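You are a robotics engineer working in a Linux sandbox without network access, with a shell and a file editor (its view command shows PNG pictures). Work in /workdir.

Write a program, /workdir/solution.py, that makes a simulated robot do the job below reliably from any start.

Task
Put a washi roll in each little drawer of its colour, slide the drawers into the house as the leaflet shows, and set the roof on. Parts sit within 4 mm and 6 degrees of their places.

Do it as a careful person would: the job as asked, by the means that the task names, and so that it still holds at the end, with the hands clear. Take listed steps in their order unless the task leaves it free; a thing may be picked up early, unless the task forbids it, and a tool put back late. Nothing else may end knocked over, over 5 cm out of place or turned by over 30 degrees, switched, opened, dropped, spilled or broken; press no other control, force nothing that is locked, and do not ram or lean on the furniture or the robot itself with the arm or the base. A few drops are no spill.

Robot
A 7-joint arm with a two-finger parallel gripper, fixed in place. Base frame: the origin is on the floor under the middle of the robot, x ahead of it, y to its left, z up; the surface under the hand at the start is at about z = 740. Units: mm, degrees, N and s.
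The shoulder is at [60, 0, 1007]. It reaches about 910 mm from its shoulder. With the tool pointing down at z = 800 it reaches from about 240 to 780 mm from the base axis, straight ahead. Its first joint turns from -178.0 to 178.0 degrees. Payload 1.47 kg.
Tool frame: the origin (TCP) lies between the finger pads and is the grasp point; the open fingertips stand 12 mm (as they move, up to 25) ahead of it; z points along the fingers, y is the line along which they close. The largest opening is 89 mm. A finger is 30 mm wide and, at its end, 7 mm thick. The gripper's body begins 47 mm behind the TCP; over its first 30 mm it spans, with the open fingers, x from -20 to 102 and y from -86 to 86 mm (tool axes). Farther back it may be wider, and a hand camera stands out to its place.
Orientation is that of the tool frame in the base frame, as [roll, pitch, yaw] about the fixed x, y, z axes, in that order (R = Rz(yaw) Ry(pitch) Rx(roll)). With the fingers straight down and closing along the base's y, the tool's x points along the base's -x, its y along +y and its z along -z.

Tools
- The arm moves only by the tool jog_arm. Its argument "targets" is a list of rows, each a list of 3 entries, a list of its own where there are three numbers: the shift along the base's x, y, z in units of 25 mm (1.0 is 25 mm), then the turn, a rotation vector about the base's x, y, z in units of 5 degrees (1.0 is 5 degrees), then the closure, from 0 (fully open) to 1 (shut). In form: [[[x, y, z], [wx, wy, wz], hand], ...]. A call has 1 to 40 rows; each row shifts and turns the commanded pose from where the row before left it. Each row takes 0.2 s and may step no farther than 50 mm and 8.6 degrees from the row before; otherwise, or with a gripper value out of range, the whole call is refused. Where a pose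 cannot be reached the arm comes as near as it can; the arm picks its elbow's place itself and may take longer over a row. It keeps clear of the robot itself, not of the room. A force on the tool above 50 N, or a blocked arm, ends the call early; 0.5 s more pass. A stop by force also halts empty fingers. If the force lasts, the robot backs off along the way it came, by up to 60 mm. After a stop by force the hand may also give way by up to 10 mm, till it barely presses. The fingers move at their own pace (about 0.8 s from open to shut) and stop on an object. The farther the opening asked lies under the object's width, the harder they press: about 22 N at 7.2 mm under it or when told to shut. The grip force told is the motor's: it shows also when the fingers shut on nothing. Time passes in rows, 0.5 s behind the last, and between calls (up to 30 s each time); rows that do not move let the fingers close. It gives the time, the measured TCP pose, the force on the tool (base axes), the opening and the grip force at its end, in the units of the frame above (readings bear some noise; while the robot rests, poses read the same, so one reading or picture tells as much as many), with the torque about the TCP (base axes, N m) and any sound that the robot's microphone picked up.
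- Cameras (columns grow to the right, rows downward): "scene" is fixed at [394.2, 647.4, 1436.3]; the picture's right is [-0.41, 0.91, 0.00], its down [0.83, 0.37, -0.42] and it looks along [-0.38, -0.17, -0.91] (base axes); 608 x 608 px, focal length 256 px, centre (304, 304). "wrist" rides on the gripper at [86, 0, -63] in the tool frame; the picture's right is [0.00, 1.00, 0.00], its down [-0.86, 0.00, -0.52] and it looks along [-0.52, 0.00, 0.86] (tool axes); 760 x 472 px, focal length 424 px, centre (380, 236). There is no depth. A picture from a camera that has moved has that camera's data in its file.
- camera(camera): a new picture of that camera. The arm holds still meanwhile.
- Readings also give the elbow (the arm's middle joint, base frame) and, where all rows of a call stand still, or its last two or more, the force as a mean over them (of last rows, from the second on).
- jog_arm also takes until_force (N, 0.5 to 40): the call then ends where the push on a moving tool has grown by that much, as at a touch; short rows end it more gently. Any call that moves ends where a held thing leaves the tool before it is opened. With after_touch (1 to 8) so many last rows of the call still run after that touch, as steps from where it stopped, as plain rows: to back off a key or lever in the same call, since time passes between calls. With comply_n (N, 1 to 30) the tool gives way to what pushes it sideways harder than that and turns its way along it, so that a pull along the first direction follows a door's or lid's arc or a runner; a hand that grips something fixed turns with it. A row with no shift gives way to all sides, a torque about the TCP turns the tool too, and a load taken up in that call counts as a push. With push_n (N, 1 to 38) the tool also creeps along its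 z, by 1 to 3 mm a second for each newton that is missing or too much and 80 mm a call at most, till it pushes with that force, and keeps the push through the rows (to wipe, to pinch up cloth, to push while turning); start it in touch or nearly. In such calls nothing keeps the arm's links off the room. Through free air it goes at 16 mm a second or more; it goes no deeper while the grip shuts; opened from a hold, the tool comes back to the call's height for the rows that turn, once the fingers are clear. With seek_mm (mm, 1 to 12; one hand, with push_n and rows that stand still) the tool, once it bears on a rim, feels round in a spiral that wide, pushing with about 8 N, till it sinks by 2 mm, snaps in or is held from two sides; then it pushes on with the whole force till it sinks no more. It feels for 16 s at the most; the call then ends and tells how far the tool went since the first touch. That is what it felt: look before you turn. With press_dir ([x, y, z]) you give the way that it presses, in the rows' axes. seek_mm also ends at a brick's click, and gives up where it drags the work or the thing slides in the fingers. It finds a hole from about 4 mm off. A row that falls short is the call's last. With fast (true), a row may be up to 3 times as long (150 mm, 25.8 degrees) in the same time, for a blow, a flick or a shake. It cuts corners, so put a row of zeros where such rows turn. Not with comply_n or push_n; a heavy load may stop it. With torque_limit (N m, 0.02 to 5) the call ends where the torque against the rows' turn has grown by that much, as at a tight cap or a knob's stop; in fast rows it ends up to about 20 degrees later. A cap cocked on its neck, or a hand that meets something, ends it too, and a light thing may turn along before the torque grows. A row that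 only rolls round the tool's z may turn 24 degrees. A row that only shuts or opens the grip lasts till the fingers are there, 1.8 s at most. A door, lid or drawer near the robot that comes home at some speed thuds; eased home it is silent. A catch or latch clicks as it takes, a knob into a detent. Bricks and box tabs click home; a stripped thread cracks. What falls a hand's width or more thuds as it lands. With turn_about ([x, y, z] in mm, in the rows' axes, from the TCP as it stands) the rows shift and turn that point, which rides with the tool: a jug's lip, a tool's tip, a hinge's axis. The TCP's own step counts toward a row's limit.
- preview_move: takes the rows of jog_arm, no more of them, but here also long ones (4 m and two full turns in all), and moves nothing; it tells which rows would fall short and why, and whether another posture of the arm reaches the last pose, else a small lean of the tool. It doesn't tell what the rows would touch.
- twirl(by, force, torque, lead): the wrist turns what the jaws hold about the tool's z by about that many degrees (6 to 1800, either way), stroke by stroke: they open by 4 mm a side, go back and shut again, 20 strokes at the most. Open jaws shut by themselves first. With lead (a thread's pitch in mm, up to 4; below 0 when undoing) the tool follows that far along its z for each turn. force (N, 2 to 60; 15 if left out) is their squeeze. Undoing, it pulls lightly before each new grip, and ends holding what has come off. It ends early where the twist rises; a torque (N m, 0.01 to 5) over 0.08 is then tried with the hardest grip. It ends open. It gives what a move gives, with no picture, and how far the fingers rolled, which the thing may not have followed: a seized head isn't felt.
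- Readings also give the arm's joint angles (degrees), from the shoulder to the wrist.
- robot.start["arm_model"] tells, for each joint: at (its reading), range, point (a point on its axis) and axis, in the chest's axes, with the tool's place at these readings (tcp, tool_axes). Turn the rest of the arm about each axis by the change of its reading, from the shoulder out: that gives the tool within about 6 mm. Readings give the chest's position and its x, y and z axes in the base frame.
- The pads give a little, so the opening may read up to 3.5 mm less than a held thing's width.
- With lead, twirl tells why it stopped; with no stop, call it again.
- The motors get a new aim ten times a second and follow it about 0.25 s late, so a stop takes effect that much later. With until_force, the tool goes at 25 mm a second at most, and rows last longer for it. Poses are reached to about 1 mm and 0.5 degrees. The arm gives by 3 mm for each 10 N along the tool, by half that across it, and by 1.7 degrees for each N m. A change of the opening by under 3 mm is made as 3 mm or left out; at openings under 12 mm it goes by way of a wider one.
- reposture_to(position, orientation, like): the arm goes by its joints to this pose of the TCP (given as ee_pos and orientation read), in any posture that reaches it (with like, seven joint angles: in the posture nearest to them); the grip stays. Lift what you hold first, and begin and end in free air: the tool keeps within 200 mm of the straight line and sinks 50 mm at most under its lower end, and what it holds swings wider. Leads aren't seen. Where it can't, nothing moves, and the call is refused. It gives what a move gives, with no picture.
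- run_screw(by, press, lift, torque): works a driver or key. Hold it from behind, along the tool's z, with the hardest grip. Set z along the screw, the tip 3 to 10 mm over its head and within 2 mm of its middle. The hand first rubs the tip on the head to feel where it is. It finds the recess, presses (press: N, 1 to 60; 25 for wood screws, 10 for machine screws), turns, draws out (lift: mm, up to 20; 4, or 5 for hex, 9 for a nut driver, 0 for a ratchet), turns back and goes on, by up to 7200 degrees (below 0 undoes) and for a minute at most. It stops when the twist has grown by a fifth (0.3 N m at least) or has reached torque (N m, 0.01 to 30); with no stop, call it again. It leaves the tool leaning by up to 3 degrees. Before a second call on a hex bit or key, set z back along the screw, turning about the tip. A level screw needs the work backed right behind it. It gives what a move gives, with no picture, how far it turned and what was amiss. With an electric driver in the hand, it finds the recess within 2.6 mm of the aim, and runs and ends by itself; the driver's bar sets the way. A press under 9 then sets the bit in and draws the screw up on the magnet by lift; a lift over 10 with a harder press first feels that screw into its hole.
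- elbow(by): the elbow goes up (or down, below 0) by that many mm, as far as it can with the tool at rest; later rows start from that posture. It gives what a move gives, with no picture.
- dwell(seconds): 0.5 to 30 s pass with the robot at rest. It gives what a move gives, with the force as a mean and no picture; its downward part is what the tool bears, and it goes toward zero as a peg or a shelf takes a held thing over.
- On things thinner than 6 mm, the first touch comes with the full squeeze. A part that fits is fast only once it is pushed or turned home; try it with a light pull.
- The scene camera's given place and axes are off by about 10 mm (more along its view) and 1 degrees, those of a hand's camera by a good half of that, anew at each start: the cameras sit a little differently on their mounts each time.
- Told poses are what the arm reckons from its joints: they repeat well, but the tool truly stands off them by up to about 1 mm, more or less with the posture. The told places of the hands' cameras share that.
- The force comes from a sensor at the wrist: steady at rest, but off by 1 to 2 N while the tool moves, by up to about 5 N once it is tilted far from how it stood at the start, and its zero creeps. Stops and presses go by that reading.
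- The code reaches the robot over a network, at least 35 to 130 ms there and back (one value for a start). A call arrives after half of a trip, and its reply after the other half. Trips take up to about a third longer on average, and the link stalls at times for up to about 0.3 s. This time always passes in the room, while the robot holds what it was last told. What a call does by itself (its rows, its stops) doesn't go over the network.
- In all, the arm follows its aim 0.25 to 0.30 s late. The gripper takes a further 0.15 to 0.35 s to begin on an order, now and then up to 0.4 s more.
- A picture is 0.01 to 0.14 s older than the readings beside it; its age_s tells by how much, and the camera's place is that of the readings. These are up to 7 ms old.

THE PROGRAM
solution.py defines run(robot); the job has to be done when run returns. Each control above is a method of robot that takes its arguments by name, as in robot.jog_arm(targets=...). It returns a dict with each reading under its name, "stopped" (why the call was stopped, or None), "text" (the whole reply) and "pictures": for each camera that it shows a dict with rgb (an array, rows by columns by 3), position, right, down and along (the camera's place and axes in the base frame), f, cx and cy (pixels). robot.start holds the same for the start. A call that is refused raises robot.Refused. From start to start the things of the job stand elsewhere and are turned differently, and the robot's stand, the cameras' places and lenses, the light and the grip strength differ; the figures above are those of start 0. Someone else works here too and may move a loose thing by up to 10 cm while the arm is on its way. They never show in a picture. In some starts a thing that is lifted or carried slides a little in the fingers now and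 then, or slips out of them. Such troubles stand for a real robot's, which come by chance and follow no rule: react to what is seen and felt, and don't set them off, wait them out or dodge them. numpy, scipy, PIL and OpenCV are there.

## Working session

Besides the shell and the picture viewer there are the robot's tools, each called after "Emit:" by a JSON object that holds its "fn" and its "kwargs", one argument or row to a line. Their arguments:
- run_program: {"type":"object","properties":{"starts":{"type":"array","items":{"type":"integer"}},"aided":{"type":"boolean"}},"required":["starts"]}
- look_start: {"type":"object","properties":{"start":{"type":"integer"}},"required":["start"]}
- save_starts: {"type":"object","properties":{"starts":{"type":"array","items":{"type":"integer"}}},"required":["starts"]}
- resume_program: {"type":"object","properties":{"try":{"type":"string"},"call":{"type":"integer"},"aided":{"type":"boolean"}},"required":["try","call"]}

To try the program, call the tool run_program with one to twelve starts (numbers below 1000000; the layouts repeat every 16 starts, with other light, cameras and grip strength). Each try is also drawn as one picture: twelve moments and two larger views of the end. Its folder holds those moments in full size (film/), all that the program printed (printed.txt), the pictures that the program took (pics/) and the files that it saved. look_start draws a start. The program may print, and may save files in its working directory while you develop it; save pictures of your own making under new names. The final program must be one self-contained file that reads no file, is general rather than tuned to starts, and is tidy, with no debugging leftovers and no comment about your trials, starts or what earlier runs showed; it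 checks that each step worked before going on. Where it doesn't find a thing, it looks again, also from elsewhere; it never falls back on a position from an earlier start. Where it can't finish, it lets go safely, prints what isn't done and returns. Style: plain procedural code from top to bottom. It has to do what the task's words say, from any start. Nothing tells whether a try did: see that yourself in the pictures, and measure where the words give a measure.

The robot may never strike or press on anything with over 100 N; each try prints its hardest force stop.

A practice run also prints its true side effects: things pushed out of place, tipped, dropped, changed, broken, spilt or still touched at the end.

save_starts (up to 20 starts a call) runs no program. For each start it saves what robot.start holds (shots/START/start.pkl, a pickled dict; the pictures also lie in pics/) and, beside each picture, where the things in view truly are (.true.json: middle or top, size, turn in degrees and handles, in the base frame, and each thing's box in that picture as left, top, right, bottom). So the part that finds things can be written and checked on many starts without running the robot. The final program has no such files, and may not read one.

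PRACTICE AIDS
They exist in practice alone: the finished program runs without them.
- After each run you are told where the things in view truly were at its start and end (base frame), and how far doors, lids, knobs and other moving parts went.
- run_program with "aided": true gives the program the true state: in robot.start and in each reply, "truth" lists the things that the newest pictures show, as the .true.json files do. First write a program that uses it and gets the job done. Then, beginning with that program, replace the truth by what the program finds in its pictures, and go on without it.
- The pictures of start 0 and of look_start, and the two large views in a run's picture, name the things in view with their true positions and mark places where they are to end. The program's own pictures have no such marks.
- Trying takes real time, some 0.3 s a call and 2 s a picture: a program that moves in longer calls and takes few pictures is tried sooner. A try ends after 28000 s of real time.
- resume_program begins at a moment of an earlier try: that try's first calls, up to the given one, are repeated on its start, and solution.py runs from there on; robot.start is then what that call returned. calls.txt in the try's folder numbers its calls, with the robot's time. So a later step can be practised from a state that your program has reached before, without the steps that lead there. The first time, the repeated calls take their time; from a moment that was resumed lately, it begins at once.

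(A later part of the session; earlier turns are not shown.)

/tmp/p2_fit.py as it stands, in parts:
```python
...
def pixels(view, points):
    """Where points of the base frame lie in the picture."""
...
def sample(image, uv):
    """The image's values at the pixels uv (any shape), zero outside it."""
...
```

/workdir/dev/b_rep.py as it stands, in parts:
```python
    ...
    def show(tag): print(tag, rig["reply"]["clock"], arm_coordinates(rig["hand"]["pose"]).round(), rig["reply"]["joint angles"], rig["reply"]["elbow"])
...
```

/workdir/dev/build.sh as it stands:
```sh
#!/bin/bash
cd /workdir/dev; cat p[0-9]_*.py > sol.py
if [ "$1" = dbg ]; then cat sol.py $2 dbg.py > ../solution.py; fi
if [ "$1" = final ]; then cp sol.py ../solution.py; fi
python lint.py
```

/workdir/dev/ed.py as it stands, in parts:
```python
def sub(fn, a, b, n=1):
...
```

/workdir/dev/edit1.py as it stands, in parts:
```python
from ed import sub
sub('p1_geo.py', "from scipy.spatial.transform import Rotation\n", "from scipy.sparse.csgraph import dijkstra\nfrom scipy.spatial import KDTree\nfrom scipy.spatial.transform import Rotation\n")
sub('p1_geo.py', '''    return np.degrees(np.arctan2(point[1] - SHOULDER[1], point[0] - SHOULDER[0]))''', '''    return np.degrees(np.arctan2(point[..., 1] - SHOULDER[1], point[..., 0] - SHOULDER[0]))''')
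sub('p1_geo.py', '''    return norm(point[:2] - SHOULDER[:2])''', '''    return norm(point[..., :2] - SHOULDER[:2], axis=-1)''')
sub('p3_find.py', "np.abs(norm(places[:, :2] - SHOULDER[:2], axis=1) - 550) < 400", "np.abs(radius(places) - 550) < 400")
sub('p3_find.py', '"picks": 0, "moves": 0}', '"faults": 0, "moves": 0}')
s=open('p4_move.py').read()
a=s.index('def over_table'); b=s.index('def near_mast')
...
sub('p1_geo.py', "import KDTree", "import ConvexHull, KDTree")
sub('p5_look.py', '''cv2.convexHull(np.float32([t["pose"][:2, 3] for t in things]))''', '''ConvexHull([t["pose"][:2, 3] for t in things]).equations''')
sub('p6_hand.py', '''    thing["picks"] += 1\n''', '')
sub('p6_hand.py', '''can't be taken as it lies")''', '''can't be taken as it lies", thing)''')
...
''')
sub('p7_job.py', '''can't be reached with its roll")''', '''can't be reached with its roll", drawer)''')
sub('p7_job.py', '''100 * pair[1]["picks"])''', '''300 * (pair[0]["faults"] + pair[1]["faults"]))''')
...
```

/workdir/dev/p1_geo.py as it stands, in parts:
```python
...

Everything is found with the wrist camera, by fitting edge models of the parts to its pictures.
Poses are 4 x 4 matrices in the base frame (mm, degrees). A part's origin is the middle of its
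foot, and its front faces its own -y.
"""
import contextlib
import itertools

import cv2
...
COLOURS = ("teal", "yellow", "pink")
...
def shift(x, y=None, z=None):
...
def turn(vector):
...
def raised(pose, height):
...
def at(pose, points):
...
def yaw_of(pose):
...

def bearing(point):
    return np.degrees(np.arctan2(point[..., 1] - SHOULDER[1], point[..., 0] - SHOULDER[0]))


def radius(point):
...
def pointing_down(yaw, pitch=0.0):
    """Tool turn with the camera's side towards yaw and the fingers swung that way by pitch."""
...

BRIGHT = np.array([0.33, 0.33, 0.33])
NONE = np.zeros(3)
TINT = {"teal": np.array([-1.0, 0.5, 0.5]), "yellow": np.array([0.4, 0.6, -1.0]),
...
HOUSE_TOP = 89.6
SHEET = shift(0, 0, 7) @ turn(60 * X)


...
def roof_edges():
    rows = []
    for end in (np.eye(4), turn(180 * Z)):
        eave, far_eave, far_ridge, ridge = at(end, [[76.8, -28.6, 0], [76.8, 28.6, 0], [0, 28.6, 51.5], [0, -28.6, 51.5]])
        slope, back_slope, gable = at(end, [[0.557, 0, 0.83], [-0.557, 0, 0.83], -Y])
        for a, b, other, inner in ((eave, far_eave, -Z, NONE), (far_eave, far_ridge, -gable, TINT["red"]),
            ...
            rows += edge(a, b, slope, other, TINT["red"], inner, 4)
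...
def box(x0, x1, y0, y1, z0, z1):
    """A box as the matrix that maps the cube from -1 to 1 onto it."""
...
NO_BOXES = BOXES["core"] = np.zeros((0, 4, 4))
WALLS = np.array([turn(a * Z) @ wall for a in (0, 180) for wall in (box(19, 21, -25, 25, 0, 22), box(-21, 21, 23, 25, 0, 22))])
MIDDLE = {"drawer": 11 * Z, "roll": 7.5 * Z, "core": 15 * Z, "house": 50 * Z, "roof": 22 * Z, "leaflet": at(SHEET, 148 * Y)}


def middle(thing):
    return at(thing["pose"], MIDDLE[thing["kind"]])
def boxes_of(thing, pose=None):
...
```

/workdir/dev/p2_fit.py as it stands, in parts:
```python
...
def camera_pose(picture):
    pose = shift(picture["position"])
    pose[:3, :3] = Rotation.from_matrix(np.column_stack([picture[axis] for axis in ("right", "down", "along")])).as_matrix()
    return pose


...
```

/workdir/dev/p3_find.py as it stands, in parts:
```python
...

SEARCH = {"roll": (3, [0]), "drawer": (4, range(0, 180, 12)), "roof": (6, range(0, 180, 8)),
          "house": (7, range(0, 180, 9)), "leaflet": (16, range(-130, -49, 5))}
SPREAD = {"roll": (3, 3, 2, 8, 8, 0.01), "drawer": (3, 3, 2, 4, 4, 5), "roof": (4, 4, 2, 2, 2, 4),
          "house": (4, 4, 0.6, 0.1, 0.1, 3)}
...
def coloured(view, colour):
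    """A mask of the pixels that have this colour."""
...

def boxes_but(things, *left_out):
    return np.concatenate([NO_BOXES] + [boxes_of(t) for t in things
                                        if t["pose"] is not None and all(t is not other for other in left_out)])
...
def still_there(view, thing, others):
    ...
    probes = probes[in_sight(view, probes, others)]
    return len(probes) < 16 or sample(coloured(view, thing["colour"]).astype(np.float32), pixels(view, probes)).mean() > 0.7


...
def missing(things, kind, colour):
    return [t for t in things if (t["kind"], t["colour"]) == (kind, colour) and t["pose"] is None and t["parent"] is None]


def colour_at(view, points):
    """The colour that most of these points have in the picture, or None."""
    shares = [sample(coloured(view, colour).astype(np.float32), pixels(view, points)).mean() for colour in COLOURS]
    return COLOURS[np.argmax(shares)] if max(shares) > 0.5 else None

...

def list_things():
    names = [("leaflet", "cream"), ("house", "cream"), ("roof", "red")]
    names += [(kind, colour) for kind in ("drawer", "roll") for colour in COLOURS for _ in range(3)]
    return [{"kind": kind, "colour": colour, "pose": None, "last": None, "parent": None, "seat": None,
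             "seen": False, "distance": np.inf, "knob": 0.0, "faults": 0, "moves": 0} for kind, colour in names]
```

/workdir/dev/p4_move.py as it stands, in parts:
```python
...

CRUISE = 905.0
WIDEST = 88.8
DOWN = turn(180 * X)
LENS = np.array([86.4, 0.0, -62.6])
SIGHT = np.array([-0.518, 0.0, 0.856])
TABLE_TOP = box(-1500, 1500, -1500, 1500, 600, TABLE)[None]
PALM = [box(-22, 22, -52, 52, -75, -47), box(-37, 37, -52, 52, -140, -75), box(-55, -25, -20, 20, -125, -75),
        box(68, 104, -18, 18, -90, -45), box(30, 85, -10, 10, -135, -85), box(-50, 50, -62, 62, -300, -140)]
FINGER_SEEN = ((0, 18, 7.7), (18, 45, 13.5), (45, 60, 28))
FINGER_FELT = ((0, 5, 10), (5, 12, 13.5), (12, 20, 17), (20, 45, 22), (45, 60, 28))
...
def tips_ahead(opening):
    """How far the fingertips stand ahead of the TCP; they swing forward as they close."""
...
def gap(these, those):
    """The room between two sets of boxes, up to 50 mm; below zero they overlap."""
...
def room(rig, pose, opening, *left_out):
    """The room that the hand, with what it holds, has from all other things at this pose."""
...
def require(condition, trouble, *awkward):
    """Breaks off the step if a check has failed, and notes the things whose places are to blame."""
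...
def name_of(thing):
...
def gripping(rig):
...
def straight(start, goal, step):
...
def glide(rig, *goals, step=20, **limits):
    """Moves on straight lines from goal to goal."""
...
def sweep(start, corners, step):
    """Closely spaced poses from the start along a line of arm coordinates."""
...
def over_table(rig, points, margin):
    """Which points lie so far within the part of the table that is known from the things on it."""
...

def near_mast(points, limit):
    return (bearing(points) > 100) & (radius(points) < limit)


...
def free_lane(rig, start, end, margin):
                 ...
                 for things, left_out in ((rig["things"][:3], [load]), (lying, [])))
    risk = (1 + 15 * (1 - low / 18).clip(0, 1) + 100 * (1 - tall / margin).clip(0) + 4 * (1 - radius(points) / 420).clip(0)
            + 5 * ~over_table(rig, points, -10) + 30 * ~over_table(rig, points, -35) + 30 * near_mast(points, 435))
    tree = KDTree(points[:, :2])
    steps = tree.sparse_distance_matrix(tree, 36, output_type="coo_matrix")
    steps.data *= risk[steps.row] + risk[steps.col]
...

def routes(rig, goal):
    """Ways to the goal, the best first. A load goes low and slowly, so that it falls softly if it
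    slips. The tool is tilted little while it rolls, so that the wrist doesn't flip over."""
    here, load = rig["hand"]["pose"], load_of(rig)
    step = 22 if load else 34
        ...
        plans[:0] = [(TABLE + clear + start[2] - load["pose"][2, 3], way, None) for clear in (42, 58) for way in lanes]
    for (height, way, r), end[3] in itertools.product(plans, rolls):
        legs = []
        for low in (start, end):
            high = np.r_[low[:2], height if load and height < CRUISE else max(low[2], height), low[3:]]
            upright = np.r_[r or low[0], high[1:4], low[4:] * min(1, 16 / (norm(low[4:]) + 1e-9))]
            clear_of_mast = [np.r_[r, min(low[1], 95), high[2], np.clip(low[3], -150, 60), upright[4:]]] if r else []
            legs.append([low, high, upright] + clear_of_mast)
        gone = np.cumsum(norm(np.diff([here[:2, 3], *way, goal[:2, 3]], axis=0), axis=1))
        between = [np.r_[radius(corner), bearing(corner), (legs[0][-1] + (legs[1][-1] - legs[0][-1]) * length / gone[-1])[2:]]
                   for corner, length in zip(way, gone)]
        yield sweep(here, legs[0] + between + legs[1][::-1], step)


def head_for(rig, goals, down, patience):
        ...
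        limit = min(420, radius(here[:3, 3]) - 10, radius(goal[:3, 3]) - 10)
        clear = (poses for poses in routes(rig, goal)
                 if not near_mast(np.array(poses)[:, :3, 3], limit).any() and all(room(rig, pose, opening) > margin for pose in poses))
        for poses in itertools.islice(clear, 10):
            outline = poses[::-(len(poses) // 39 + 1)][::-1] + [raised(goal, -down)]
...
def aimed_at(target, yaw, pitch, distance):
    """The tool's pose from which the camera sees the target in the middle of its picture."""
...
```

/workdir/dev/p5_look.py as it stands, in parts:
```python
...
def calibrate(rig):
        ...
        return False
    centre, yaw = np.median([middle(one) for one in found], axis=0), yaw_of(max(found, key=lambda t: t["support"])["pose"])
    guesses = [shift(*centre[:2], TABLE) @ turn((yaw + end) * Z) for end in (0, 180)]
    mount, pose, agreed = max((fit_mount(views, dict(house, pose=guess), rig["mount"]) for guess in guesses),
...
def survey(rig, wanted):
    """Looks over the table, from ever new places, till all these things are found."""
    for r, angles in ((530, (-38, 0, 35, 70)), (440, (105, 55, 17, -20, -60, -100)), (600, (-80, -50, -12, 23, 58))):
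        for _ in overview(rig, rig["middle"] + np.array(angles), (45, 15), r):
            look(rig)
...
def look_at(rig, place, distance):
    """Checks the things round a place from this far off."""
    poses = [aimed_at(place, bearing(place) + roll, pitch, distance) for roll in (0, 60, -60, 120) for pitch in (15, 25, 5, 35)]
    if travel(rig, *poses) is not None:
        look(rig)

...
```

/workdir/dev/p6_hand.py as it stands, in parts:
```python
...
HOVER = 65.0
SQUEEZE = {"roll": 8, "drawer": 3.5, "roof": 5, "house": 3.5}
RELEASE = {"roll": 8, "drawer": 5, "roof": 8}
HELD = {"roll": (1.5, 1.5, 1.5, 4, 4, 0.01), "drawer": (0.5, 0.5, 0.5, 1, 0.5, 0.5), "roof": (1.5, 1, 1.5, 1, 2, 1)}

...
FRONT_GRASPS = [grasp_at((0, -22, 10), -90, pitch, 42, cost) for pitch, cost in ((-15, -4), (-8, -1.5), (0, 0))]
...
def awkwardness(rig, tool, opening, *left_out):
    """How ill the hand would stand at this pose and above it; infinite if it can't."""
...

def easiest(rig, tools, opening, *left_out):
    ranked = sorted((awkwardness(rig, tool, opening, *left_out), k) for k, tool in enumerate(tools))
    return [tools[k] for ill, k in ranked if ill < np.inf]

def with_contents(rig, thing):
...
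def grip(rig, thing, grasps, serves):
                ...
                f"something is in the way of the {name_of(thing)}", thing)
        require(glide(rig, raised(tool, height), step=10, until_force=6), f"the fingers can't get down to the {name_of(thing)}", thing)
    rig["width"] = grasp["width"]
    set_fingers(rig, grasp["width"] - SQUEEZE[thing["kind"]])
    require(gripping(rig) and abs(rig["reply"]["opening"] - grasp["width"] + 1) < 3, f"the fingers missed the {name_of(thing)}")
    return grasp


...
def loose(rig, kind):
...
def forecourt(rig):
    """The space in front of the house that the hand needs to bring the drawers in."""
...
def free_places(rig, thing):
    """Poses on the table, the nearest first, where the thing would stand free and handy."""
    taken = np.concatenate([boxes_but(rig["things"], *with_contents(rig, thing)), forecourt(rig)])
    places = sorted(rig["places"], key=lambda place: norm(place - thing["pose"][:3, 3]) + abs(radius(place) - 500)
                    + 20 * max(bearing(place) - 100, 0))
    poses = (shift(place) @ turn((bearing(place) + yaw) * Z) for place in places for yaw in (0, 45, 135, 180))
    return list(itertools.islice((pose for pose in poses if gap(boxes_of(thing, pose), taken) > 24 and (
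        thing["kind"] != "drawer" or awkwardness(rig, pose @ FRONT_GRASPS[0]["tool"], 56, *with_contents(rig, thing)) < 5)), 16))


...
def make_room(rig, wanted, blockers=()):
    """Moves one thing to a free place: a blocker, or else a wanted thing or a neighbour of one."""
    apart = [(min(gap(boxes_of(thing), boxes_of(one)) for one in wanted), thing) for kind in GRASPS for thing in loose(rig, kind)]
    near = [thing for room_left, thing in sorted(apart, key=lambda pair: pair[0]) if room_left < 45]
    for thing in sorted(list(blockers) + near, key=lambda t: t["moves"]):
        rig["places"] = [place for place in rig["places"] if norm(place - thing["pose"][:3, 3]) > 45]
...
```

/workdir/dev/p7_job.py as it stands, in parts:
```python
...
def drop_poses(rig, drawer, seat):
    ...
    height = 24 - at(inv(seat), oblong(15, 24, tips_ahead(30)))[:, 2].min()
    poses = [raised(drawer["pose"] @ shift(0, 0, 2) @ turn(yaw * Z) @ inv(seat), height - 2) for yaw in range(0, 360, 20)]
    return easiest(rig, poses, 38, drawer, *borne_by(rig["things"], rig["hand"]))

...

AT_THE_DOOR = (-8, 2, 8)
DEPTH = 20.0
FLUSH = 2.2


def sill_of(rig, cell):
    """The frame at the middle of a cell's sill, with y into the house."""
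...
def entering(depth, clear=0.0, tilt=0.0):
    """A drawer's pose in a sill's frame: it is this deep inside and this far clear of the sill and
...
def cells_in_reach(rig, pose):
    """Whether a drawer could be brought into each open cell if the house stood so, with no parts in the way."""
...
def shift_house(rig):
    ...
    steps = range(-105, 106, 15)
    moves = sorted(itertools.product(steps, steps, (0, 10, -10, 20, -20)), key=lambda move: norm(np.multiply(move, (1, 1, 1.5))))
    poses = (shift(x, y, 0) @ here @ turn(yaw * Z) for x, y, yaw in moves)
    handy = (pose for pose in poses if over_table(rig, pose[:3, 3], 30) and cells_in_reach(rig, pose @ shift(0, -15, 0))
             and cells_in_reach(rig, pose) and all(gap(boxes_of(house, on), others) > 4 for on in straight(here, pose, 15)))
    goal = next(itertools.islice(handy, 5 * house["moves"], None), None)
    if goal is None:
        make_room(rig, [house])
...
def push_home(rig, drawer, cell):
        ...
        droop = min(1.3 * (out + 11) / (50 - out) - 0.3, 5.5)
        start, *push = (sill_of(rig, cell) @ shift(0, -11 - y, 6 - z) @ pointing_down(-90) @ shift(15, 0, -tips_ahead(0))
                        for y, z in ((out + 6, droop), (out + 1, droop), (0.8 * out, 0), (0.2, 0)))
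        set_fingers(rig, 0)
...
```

```bash
cd /workdir/dev; (timeout 1500 python mock.py 70 130 1 > m2.txt &) ; sleep 2; python - <<'E'
from ed import sub
f='p1_geo.py'
sub(f,'''Everything is found with the wrist camera, by fitting edge models of the parts to its pictures.
Poses are 4 x 4 matrices in the base frame (mm, degrees). A part's origin is the middle of its
foot, and its front faces its own -y.
"""''','''Everything is found with the wrist camera, by fitting edge models of the parts to its pictures.
The job goes one step at a time (take_next_step). A step whose check fails is broken off, and the
next one is chosen from what the pictures then show.

Poses are 4 x 4 matrices in the base frame (mm, degrees). A part's origin is the middle of its
foot, and its front faces its own -y. All that is known is kept in one dict, the rig.
"""''')
sub(f,'''def bearing(point):
''','''def bearing(point):
    """The point's angle round the shoulder, as seen from above."""
''')
sub(f,'''BRIGHT = np.array([0.33, 0.33, 0.33])
''','''# Colour changes are weights on the logarithms of red, green and blue.
BRIGHT = np.array([0.33, 0.33, 0.33])
''')
sub(f,'''SHEET = shift(0, 0, 7) @ turn(60 * X)
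''','''SHEET = shift(0, 0, 7) @ turn(60 * X)  # the leaflet's sheet on its stand
''')
sub(f,'''    for end in (np.eye(4), turn(180 * Z)):
        eave, far_eave, far_ridge, ridge = at(end, [[76.8, -28.6, 0], [76.8, 28.6, 0], [0, 28.6, 51.5], [0, -28.6, 51.5]])
''','''    corners = [[76.8, -28.6, 0], [76.8, 28.6, 0], [0, 28.6, 51.5], [0, -28.6, 51.5]]
    for end in (np.eye(4), turn(180 * Z)):
        eave, far_eave, far_ridge, ridge = at(end, corners)
''')
sub(f,'''WALLS = np.array([turn(a * Z) @ wall for a in (0, 180) for wall in (box(19, 21, -25, 25, 0, 22), box(-21, 21, 23, 25, 0, 22))])
MIDDLE = {"drawer": 11 * Z, "roll": 7.5 * Z, "core": 15 * Z, "house": 50 * Z, "roof": 22 * Z, "leaflet": at(SHEET, 148 * Y)}
''','''WALLS = np.array([turn(a * Z) @ wall for a in (0, 180)
                  for wall in (box(19, 21, -25, 25, 0, 22), box(-21, 21, 23, 25, 0, 22))])
MIDDLE = {"drawer": 11 * Z, "roll": 7.5 * Z, "core": 15 * Z, "house": 50 * Z, "roof": 22 * Z,
          "leaflet": at(SHEET, 148 * Y)}
''')
f='p2_fit.py'
sub(f,'''    pose = shift(picture["position"])
    pose[:3, :3] = Rotation.from_matrix(np.column_stack([picture[axis] for axis in ("right", "down", "along")])).as_matrix()
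''','''    pose = shift(picture["position"])
    axes = np.column_stack([picture["right"], picture["down"], picture["along"]])
    pose[:3, :3] = Rotation.from_matrix(axes).as_matrix()
''')
f='p3_find.py'
sub(f,'''SEARCH = {"roll": (3, [0]),''','''# The grid step and the yaws that a search tries.
SEARCH = {"roll": (3, [0]),''')
sub(f,'''SPREAD = {"roll": (3, 3, 2, 8, 8, 0.01),''','''# How far a fit may shift and turn a thing, along and about its own axes.
SPREAD = {"roll": (3, 3, 2, 8, 8, 0.01),''')
sub(f,'''def boxes_but(things, *left_out):
''','''def share_of(view, colour, points):
    """The share of these points that have this colour in the picture."""
    return sample(coloured(view, colour).astype(np.float32), pixels(view, points)).mean()


def boxes_but(things, *left_out):
''')
sub(f,'''    return len(probes) < 16 or sample(coloured(view, thing["colour"]).astype(np.float32), pixels(view, probes)).mean() > 0.7
''','''    return len(probes) < 16 or share_of(view, thing["colour"], probes) > 0.7
''')
sub(f,'''    shares = [sample(coloured(view, colour).astype(np.float32), pixels(view, points)).mean() for colour in COLOURS]
''','''    shares = [share_of(view, colour, points) for colour in COLOURS]
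''')
sub(f,'''    return [t for t in things if (t["kind"], t["colour"]) == (kind, colour) and t["pose"] is None and t["parent"] is None]
''','''    return [thing for thing in things if (thing["kind"], thing["colour"]) == (kind, colour)
            and thing["pose"] is None and thing["parent"] is None]
''')
sub(f,'''def list_things():
''','''def list_things():
    """A record for each thing: its pose (None while unknown) and its last known one, what bears it and
    its seat there, whether the newest picture showed it and from how far it was measured, how sure the
    knob's end is, how often its place made a step fail, and how often it was set aside."""
''')
f='p4_move.py'
sub(f,'''CRUISE = 905.0
WIDEST = 88.8
DOWN = turn(180 * X)
LENS = np.array([86.4, 0.0, -62.6])
SIGHT = np.array([-0.518, 0.0, 0.856])
''','''CRUISE = 905.0  # the TCP's height at which the hand clears all parts
WIDEST = 88.8
DOWN = turn(180 * X)
LENS = np.array([86.4, 0.0, -62.6])  # the wrist camera's place and line of sight in the tool frame
SIGHT = np.array([-0.518, 0.0, 0.856])
''')
sub(f,'''FINGER_SEEN = ((0, 18, 7.7),''','''# A finger's outline for pictures and for clearances: from and to how far behind the tip it is how thick.
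FINGER_SEEN = ((0, 18, 7.7),''')
sub(f,'''def near_mast(points, limit):
''','''def near_mast(points, limit):
    """Which points lie by the scene camera's mast, which stands to the left behind the arm."""
''')
sub(f,'''    risk = (1 + 15 * (1 - low / 18).clip(0, 1) + 100 * (1 - tall / margin).clip(0) + 4 * (1 - radius(points) / 420).clip(0)
            + 5 * ~over_table(rig, points, -10) + 30 * ~over_table(rig, points, -35) + 30 * near_mast(points, 435))
''','''    risk = (1 + 15 * (1 - low / 18).clip(0, 1) + 100 * (1 - tall / margin).clip(0)
            + 4 * (1 - radius(points) / 420).clip(0) + 30 * near_mast(points, 435)
            + 5 * ~over_table(rig, points, -10) + 30 * ~over_table(rig, points, -35))
''')
sub(f,'''def routes(rig, goal):
    """Ways to the goal, the best first. A load goes low and slowly, so that it falls softly if it
    slips. The tool is tilted little while it rolls, so that the wrist doesn't flip over."""
''','''def climb(low, height, r):
    """The arm coordinates from one end of a route to where it sets out across the table: up to the height,
    then tilted little, so that the wrist doesn't flip as it rolls, and with r given, out to that radius."""
    high = np.r_[low[:2], height, low[3:]]
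    upright = np.r_[r or low[0], high[1:4], low[4:] * min(1, 16 / (norm(low[4:]) + 1e-9))]
    clear_of_mast = [np.r_[r, min(low[1], 95), height, np.clip(low[3], -150, 60), upright[4:]]] if r else []
    return [low, high, upright] + clear_of_mast


def routes(rig, goal):
    """Ways to the goal, the best first. A load goes low and slowly, so that it falls softly if it slips."""
''')
sub(f,'''    for (height, way, r), end[3] in itertools.product(plans, rolls):
        legs = []
        for low in (start, end):
            high = np.r_[low[:2], height if load and height < CRUISE else max(low[2], height), low[3:]]
            upright = np.r_[r or low[0], high[1:4], low[4:] * min(1, 16 / (norm(low[4:]) + 1e-9))]
            clear_of_mast = [np.r_[r, min(low[1], 95), high[2], np.clip(low[3], -150, 60), upright[4:]]] if r else []
            legs.append([low, high, upright] + clear_of_mast)
        gone = np.cumsum(norm(np.diff([here[:2, 3], *way, goal[:2, 3]], axis=0), axis=1))
        between = [np.r_[radius(corner), bearing(corner), (legs[0][-1] + (legs[1][-1] - legs[0][-1]) * length / gone[-1])[2:]]
                   for corner, length in zip(way, gone)]
        yield sweep(here, legs[0] + between + legs[1][::-1], step)
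''','''    for (height, way, r), roll in itertools.product(plans, rolls):
        out, back = (climb(low, height if load and height < CRUISE else max(low[2], height), r)
                     for low in (start, np.r_[end[:3], roll, end[4:]]))
        gone = np.cumsum(norm(np.diff([here[:2, 3], *way, goal[:2, 3]], axis=0), axis=1))
        between = [np.r_[radius(corner), bearing(corner), (out[-1] + (back[-1] - out[-1]) * length / gone[-1])[2:]]
                   for corner, length in zip(way, gone)]
        yield sweep(here, out + between + back[::-1], step)
''')
sub(f,'''        clear = (poses for poses in routes(rig, goal)
                 if not near_mast(np.array(poses)[:, :3, 3], limit).any() and all(room(rig, pose, opening) > margin for pose in poses))
''','''        clear = (poses for poses in routes(rig, goal) if not near_mast(np.array(poses)[:, :3, 3], limit).any()
                 and all(room(rig, pose, opening) > margin for pose in poses))
''')
f='p5_look.py'
sub(f,'''    centre, yaw = np.median([middle(one) for one in found], axis=0), yaw_of(max(found, key=lambda t: t["support"])["pose"])
''','''    centre = np.median([middle(one) for one in found], axis=0)
    yaw = yaw_of(max(found, key=lambda t: t["support"])["pose"])
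''')
sub(f,'''    poses = [aimed_at(place, bearing(place) + roll, pitch, distance) for roll in (0, 60, -60, 120) for pitch in (15, 25, 5, 35)]
''','''    poses = [aimed_at(place, bearing(place) + roll, pitch, distance)
             for roll in (0, 60, -60, 120) for pitch in (15, 25, 5, 35)]
''')
sub(f,'''    for r, angles in ((530, (-38, 0, 35, 70)), (440, (105, 55, 17, -20, -60, -100)), (600, (-80, -50, -12, 23, 58))):
''','''    rounds = {530: (-38, 0, 35, 70), 440: (105, 55, 17, -20, -60, -100), 600: (-80, -50, -12, 23, 58)}
    for r, angles in rounds.items():
''')
f='p6_hand.py'
sub(f,'''SQUEEZE = {"roll": 8, "drawer": 3.5, "roof": 5, "house": 3.5}
RELEASE = {"roll": 8, "drawer": 5, "roof": 8}
HELD =''','''# How far under and over a thing's width the fingers are set, to hold it and to let it go.
SQUEEZE = {"roll": 8, "drawer": 3.5, "roof": 5, "house": 3.5}
RELEASE = {"roll": 8, "drawer": 5, "roof": 8}
# How far a fit may shift and turn a thing in the fingers.
HELD =''')
sub(f,'''def easiest(rig, tools, opening, *left_out):
''','''def easiest(rig, tools, opening, *left_out):
    """Those of the tool's poses that can be taken, the least awkward first."""
''')
sub(f,'''        require(glide(rig, raised(tool, height), step=10, until_force=6), f"the fingers can't get down to the {name_of(thing)}", thing)
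''','''        require(glide(rig, raised(tool, height), step=10, until_force=6),
                f"the fingers can't get down to the {name_of(thing)}", thing)
''')
sub(f,'''    require(gripping(rig) and abs(rig["reply"]["opening"] - grasp["width"] + 1) < 3, f"the fingers missed the {name_of(thing)}")
''','''    require(gripping(rig) and abs(rig["reply"]["opening"] - grasp["width"] + 1) < 3,
            f"the fingers missed the {name_of(thing)}")
''')
sub(f,'''    taken = np.concatenate([boxes_but(rig["things"], *with_contents(rig, thing)), forecourt(rig)])
''','''    moved = with_contents(rig, thing)
    taken = np.concatenate([boxes_but(rig["things"], *moved), forecourt(rig)])
''')
sub(f,'''    return list(itertools.islice((pose for pose in poses if gap(boxes_of(thing, pose), taken) > 24 and (
        thing["kind"] != "drawer" or awkwardness(rig, pose @ FRONT_GRASPS[0]["tool"], 56, *with_contents(rig, thing)) < 5)), 16))
''','''    free = (pose for pose in poses if gap(boxes_of(thing, pose), taken) > 24)
    if thing["kind"] == "drawer":
        free = (pose for pose in free if awkwardness(rig, pose @ FRONT_GRASPS[0]["tool"], 56, *moved) < 5)
    return list(itertools.islice(free, 16))
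''')
sub(f,'''    apart = [(min(gap(boxes_of(thing), boxes_of(one)) for one in wanted), thing) for kind in GRASPS for thing in loose(rig, kind)]
''','''    apart = [(min(gap(boxes_of(thing), boxes_of(one)) for one in wanted), thing)
             for kind in GRASPS for thing in loose(rig, kind)]
''')
f='p7_job.py'
sub(f,'''    poses = [raised(drawer["pose"] @ shift(0, 0, 2) @ turn(yaw * Z) @ inv(seat), height - 2) for yaw in range(0, 360, 20)]
''','''    floor = drawer["pose"] @ shift(0, 0, 2)
    poses = [raised(floor @ turn(yaw * Z) @ inv(seat), height - 2) for yaw in range(0, 360, 20)]
''')
sub(f,'''AT_THE_DOOR = (-8, 2, 8)
DEPTH = 20.0
FLUSH = 2.2
''','''AT_THE_DOOR = (-8, 2, 8)  # depth, clearance and tilt, as for entering()
DEPTH = 20.0  # how far in a drawer is brought while it is held
FLUSH = 2.2  # how far a drawer that is home may stand out
''')
sub(f,'''    moves = sorted(itertools.product(steps, steps, (0, 10, -10, 20, -20)), key=lambda move: norm(np.multiply(move, (1, 1, 1.5))))
''','''    moves = sorted(itertools.product(steps, steps, (0, 10, -10, 20, -20)),
                   key=lambda move: norm(np.multiply(move, (1, 1, 1.5))))
''')
sub(f,'''    handy = (pose for pose in poses if over_table(rig, pose[:3, 3], 30) and cells_in_reach(rig, pose @ shift(0, -15, 0))
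             and cells_in_reach(rig, pose) and all(gap(boxes_of(house, on), others) > 4 for on in straight(here, pose, 15)))
''','''    handy = (pose for pose in poses if over_table(rig, pose[:3, 3], 30)
             and cells_in_reach(rig, pose @ shift(0, -15, 0)) and cells_in_reach(rig, pose)
             and all(gap(boxes_of(house, on), others) > 4 for on in straight(here, pose, 15)))
''')
sub(f,'''        start, *push = (sill_of(rig, cell) @ shift(0, -11 - y, 6 - z) @ pointing_down(-90) @ shift(15, 0, -tips_ahead(0))
''','''        fingertips = pointing_down(-90) @ shift(15, 0, -tips_ahead(0))
        start, *push = (sill_of(rig, cell) @ shift(0, -11 - y, 6 - z) @ fingertips
''')
E
cat p[0-9]_*.py | awk 'length>120 {print FNR": "$0}'
```

```text
(no output)
```

```bash
cd /workdir/dev; ./build.sh; python mock.py 0,2,4,6,8,12,16,22 > m3.txt; for s in 0 2 4 6 8 12 16 22; do diff <(grep "^$s " m0.txt | sed 's/cpu [0-9]*//') <(grep "^$s " m3.txt | sed 's/cpu [0-9]*//') ; done; wc -l m3.txt m2.txt sol.py
```

```text
    8 m3.txt
   12 m2.txt
 1652 sol.py
 1672 total
```

```bash
cd /workdir/dev; ./build.sh dbg
```

```text
(no output)
```

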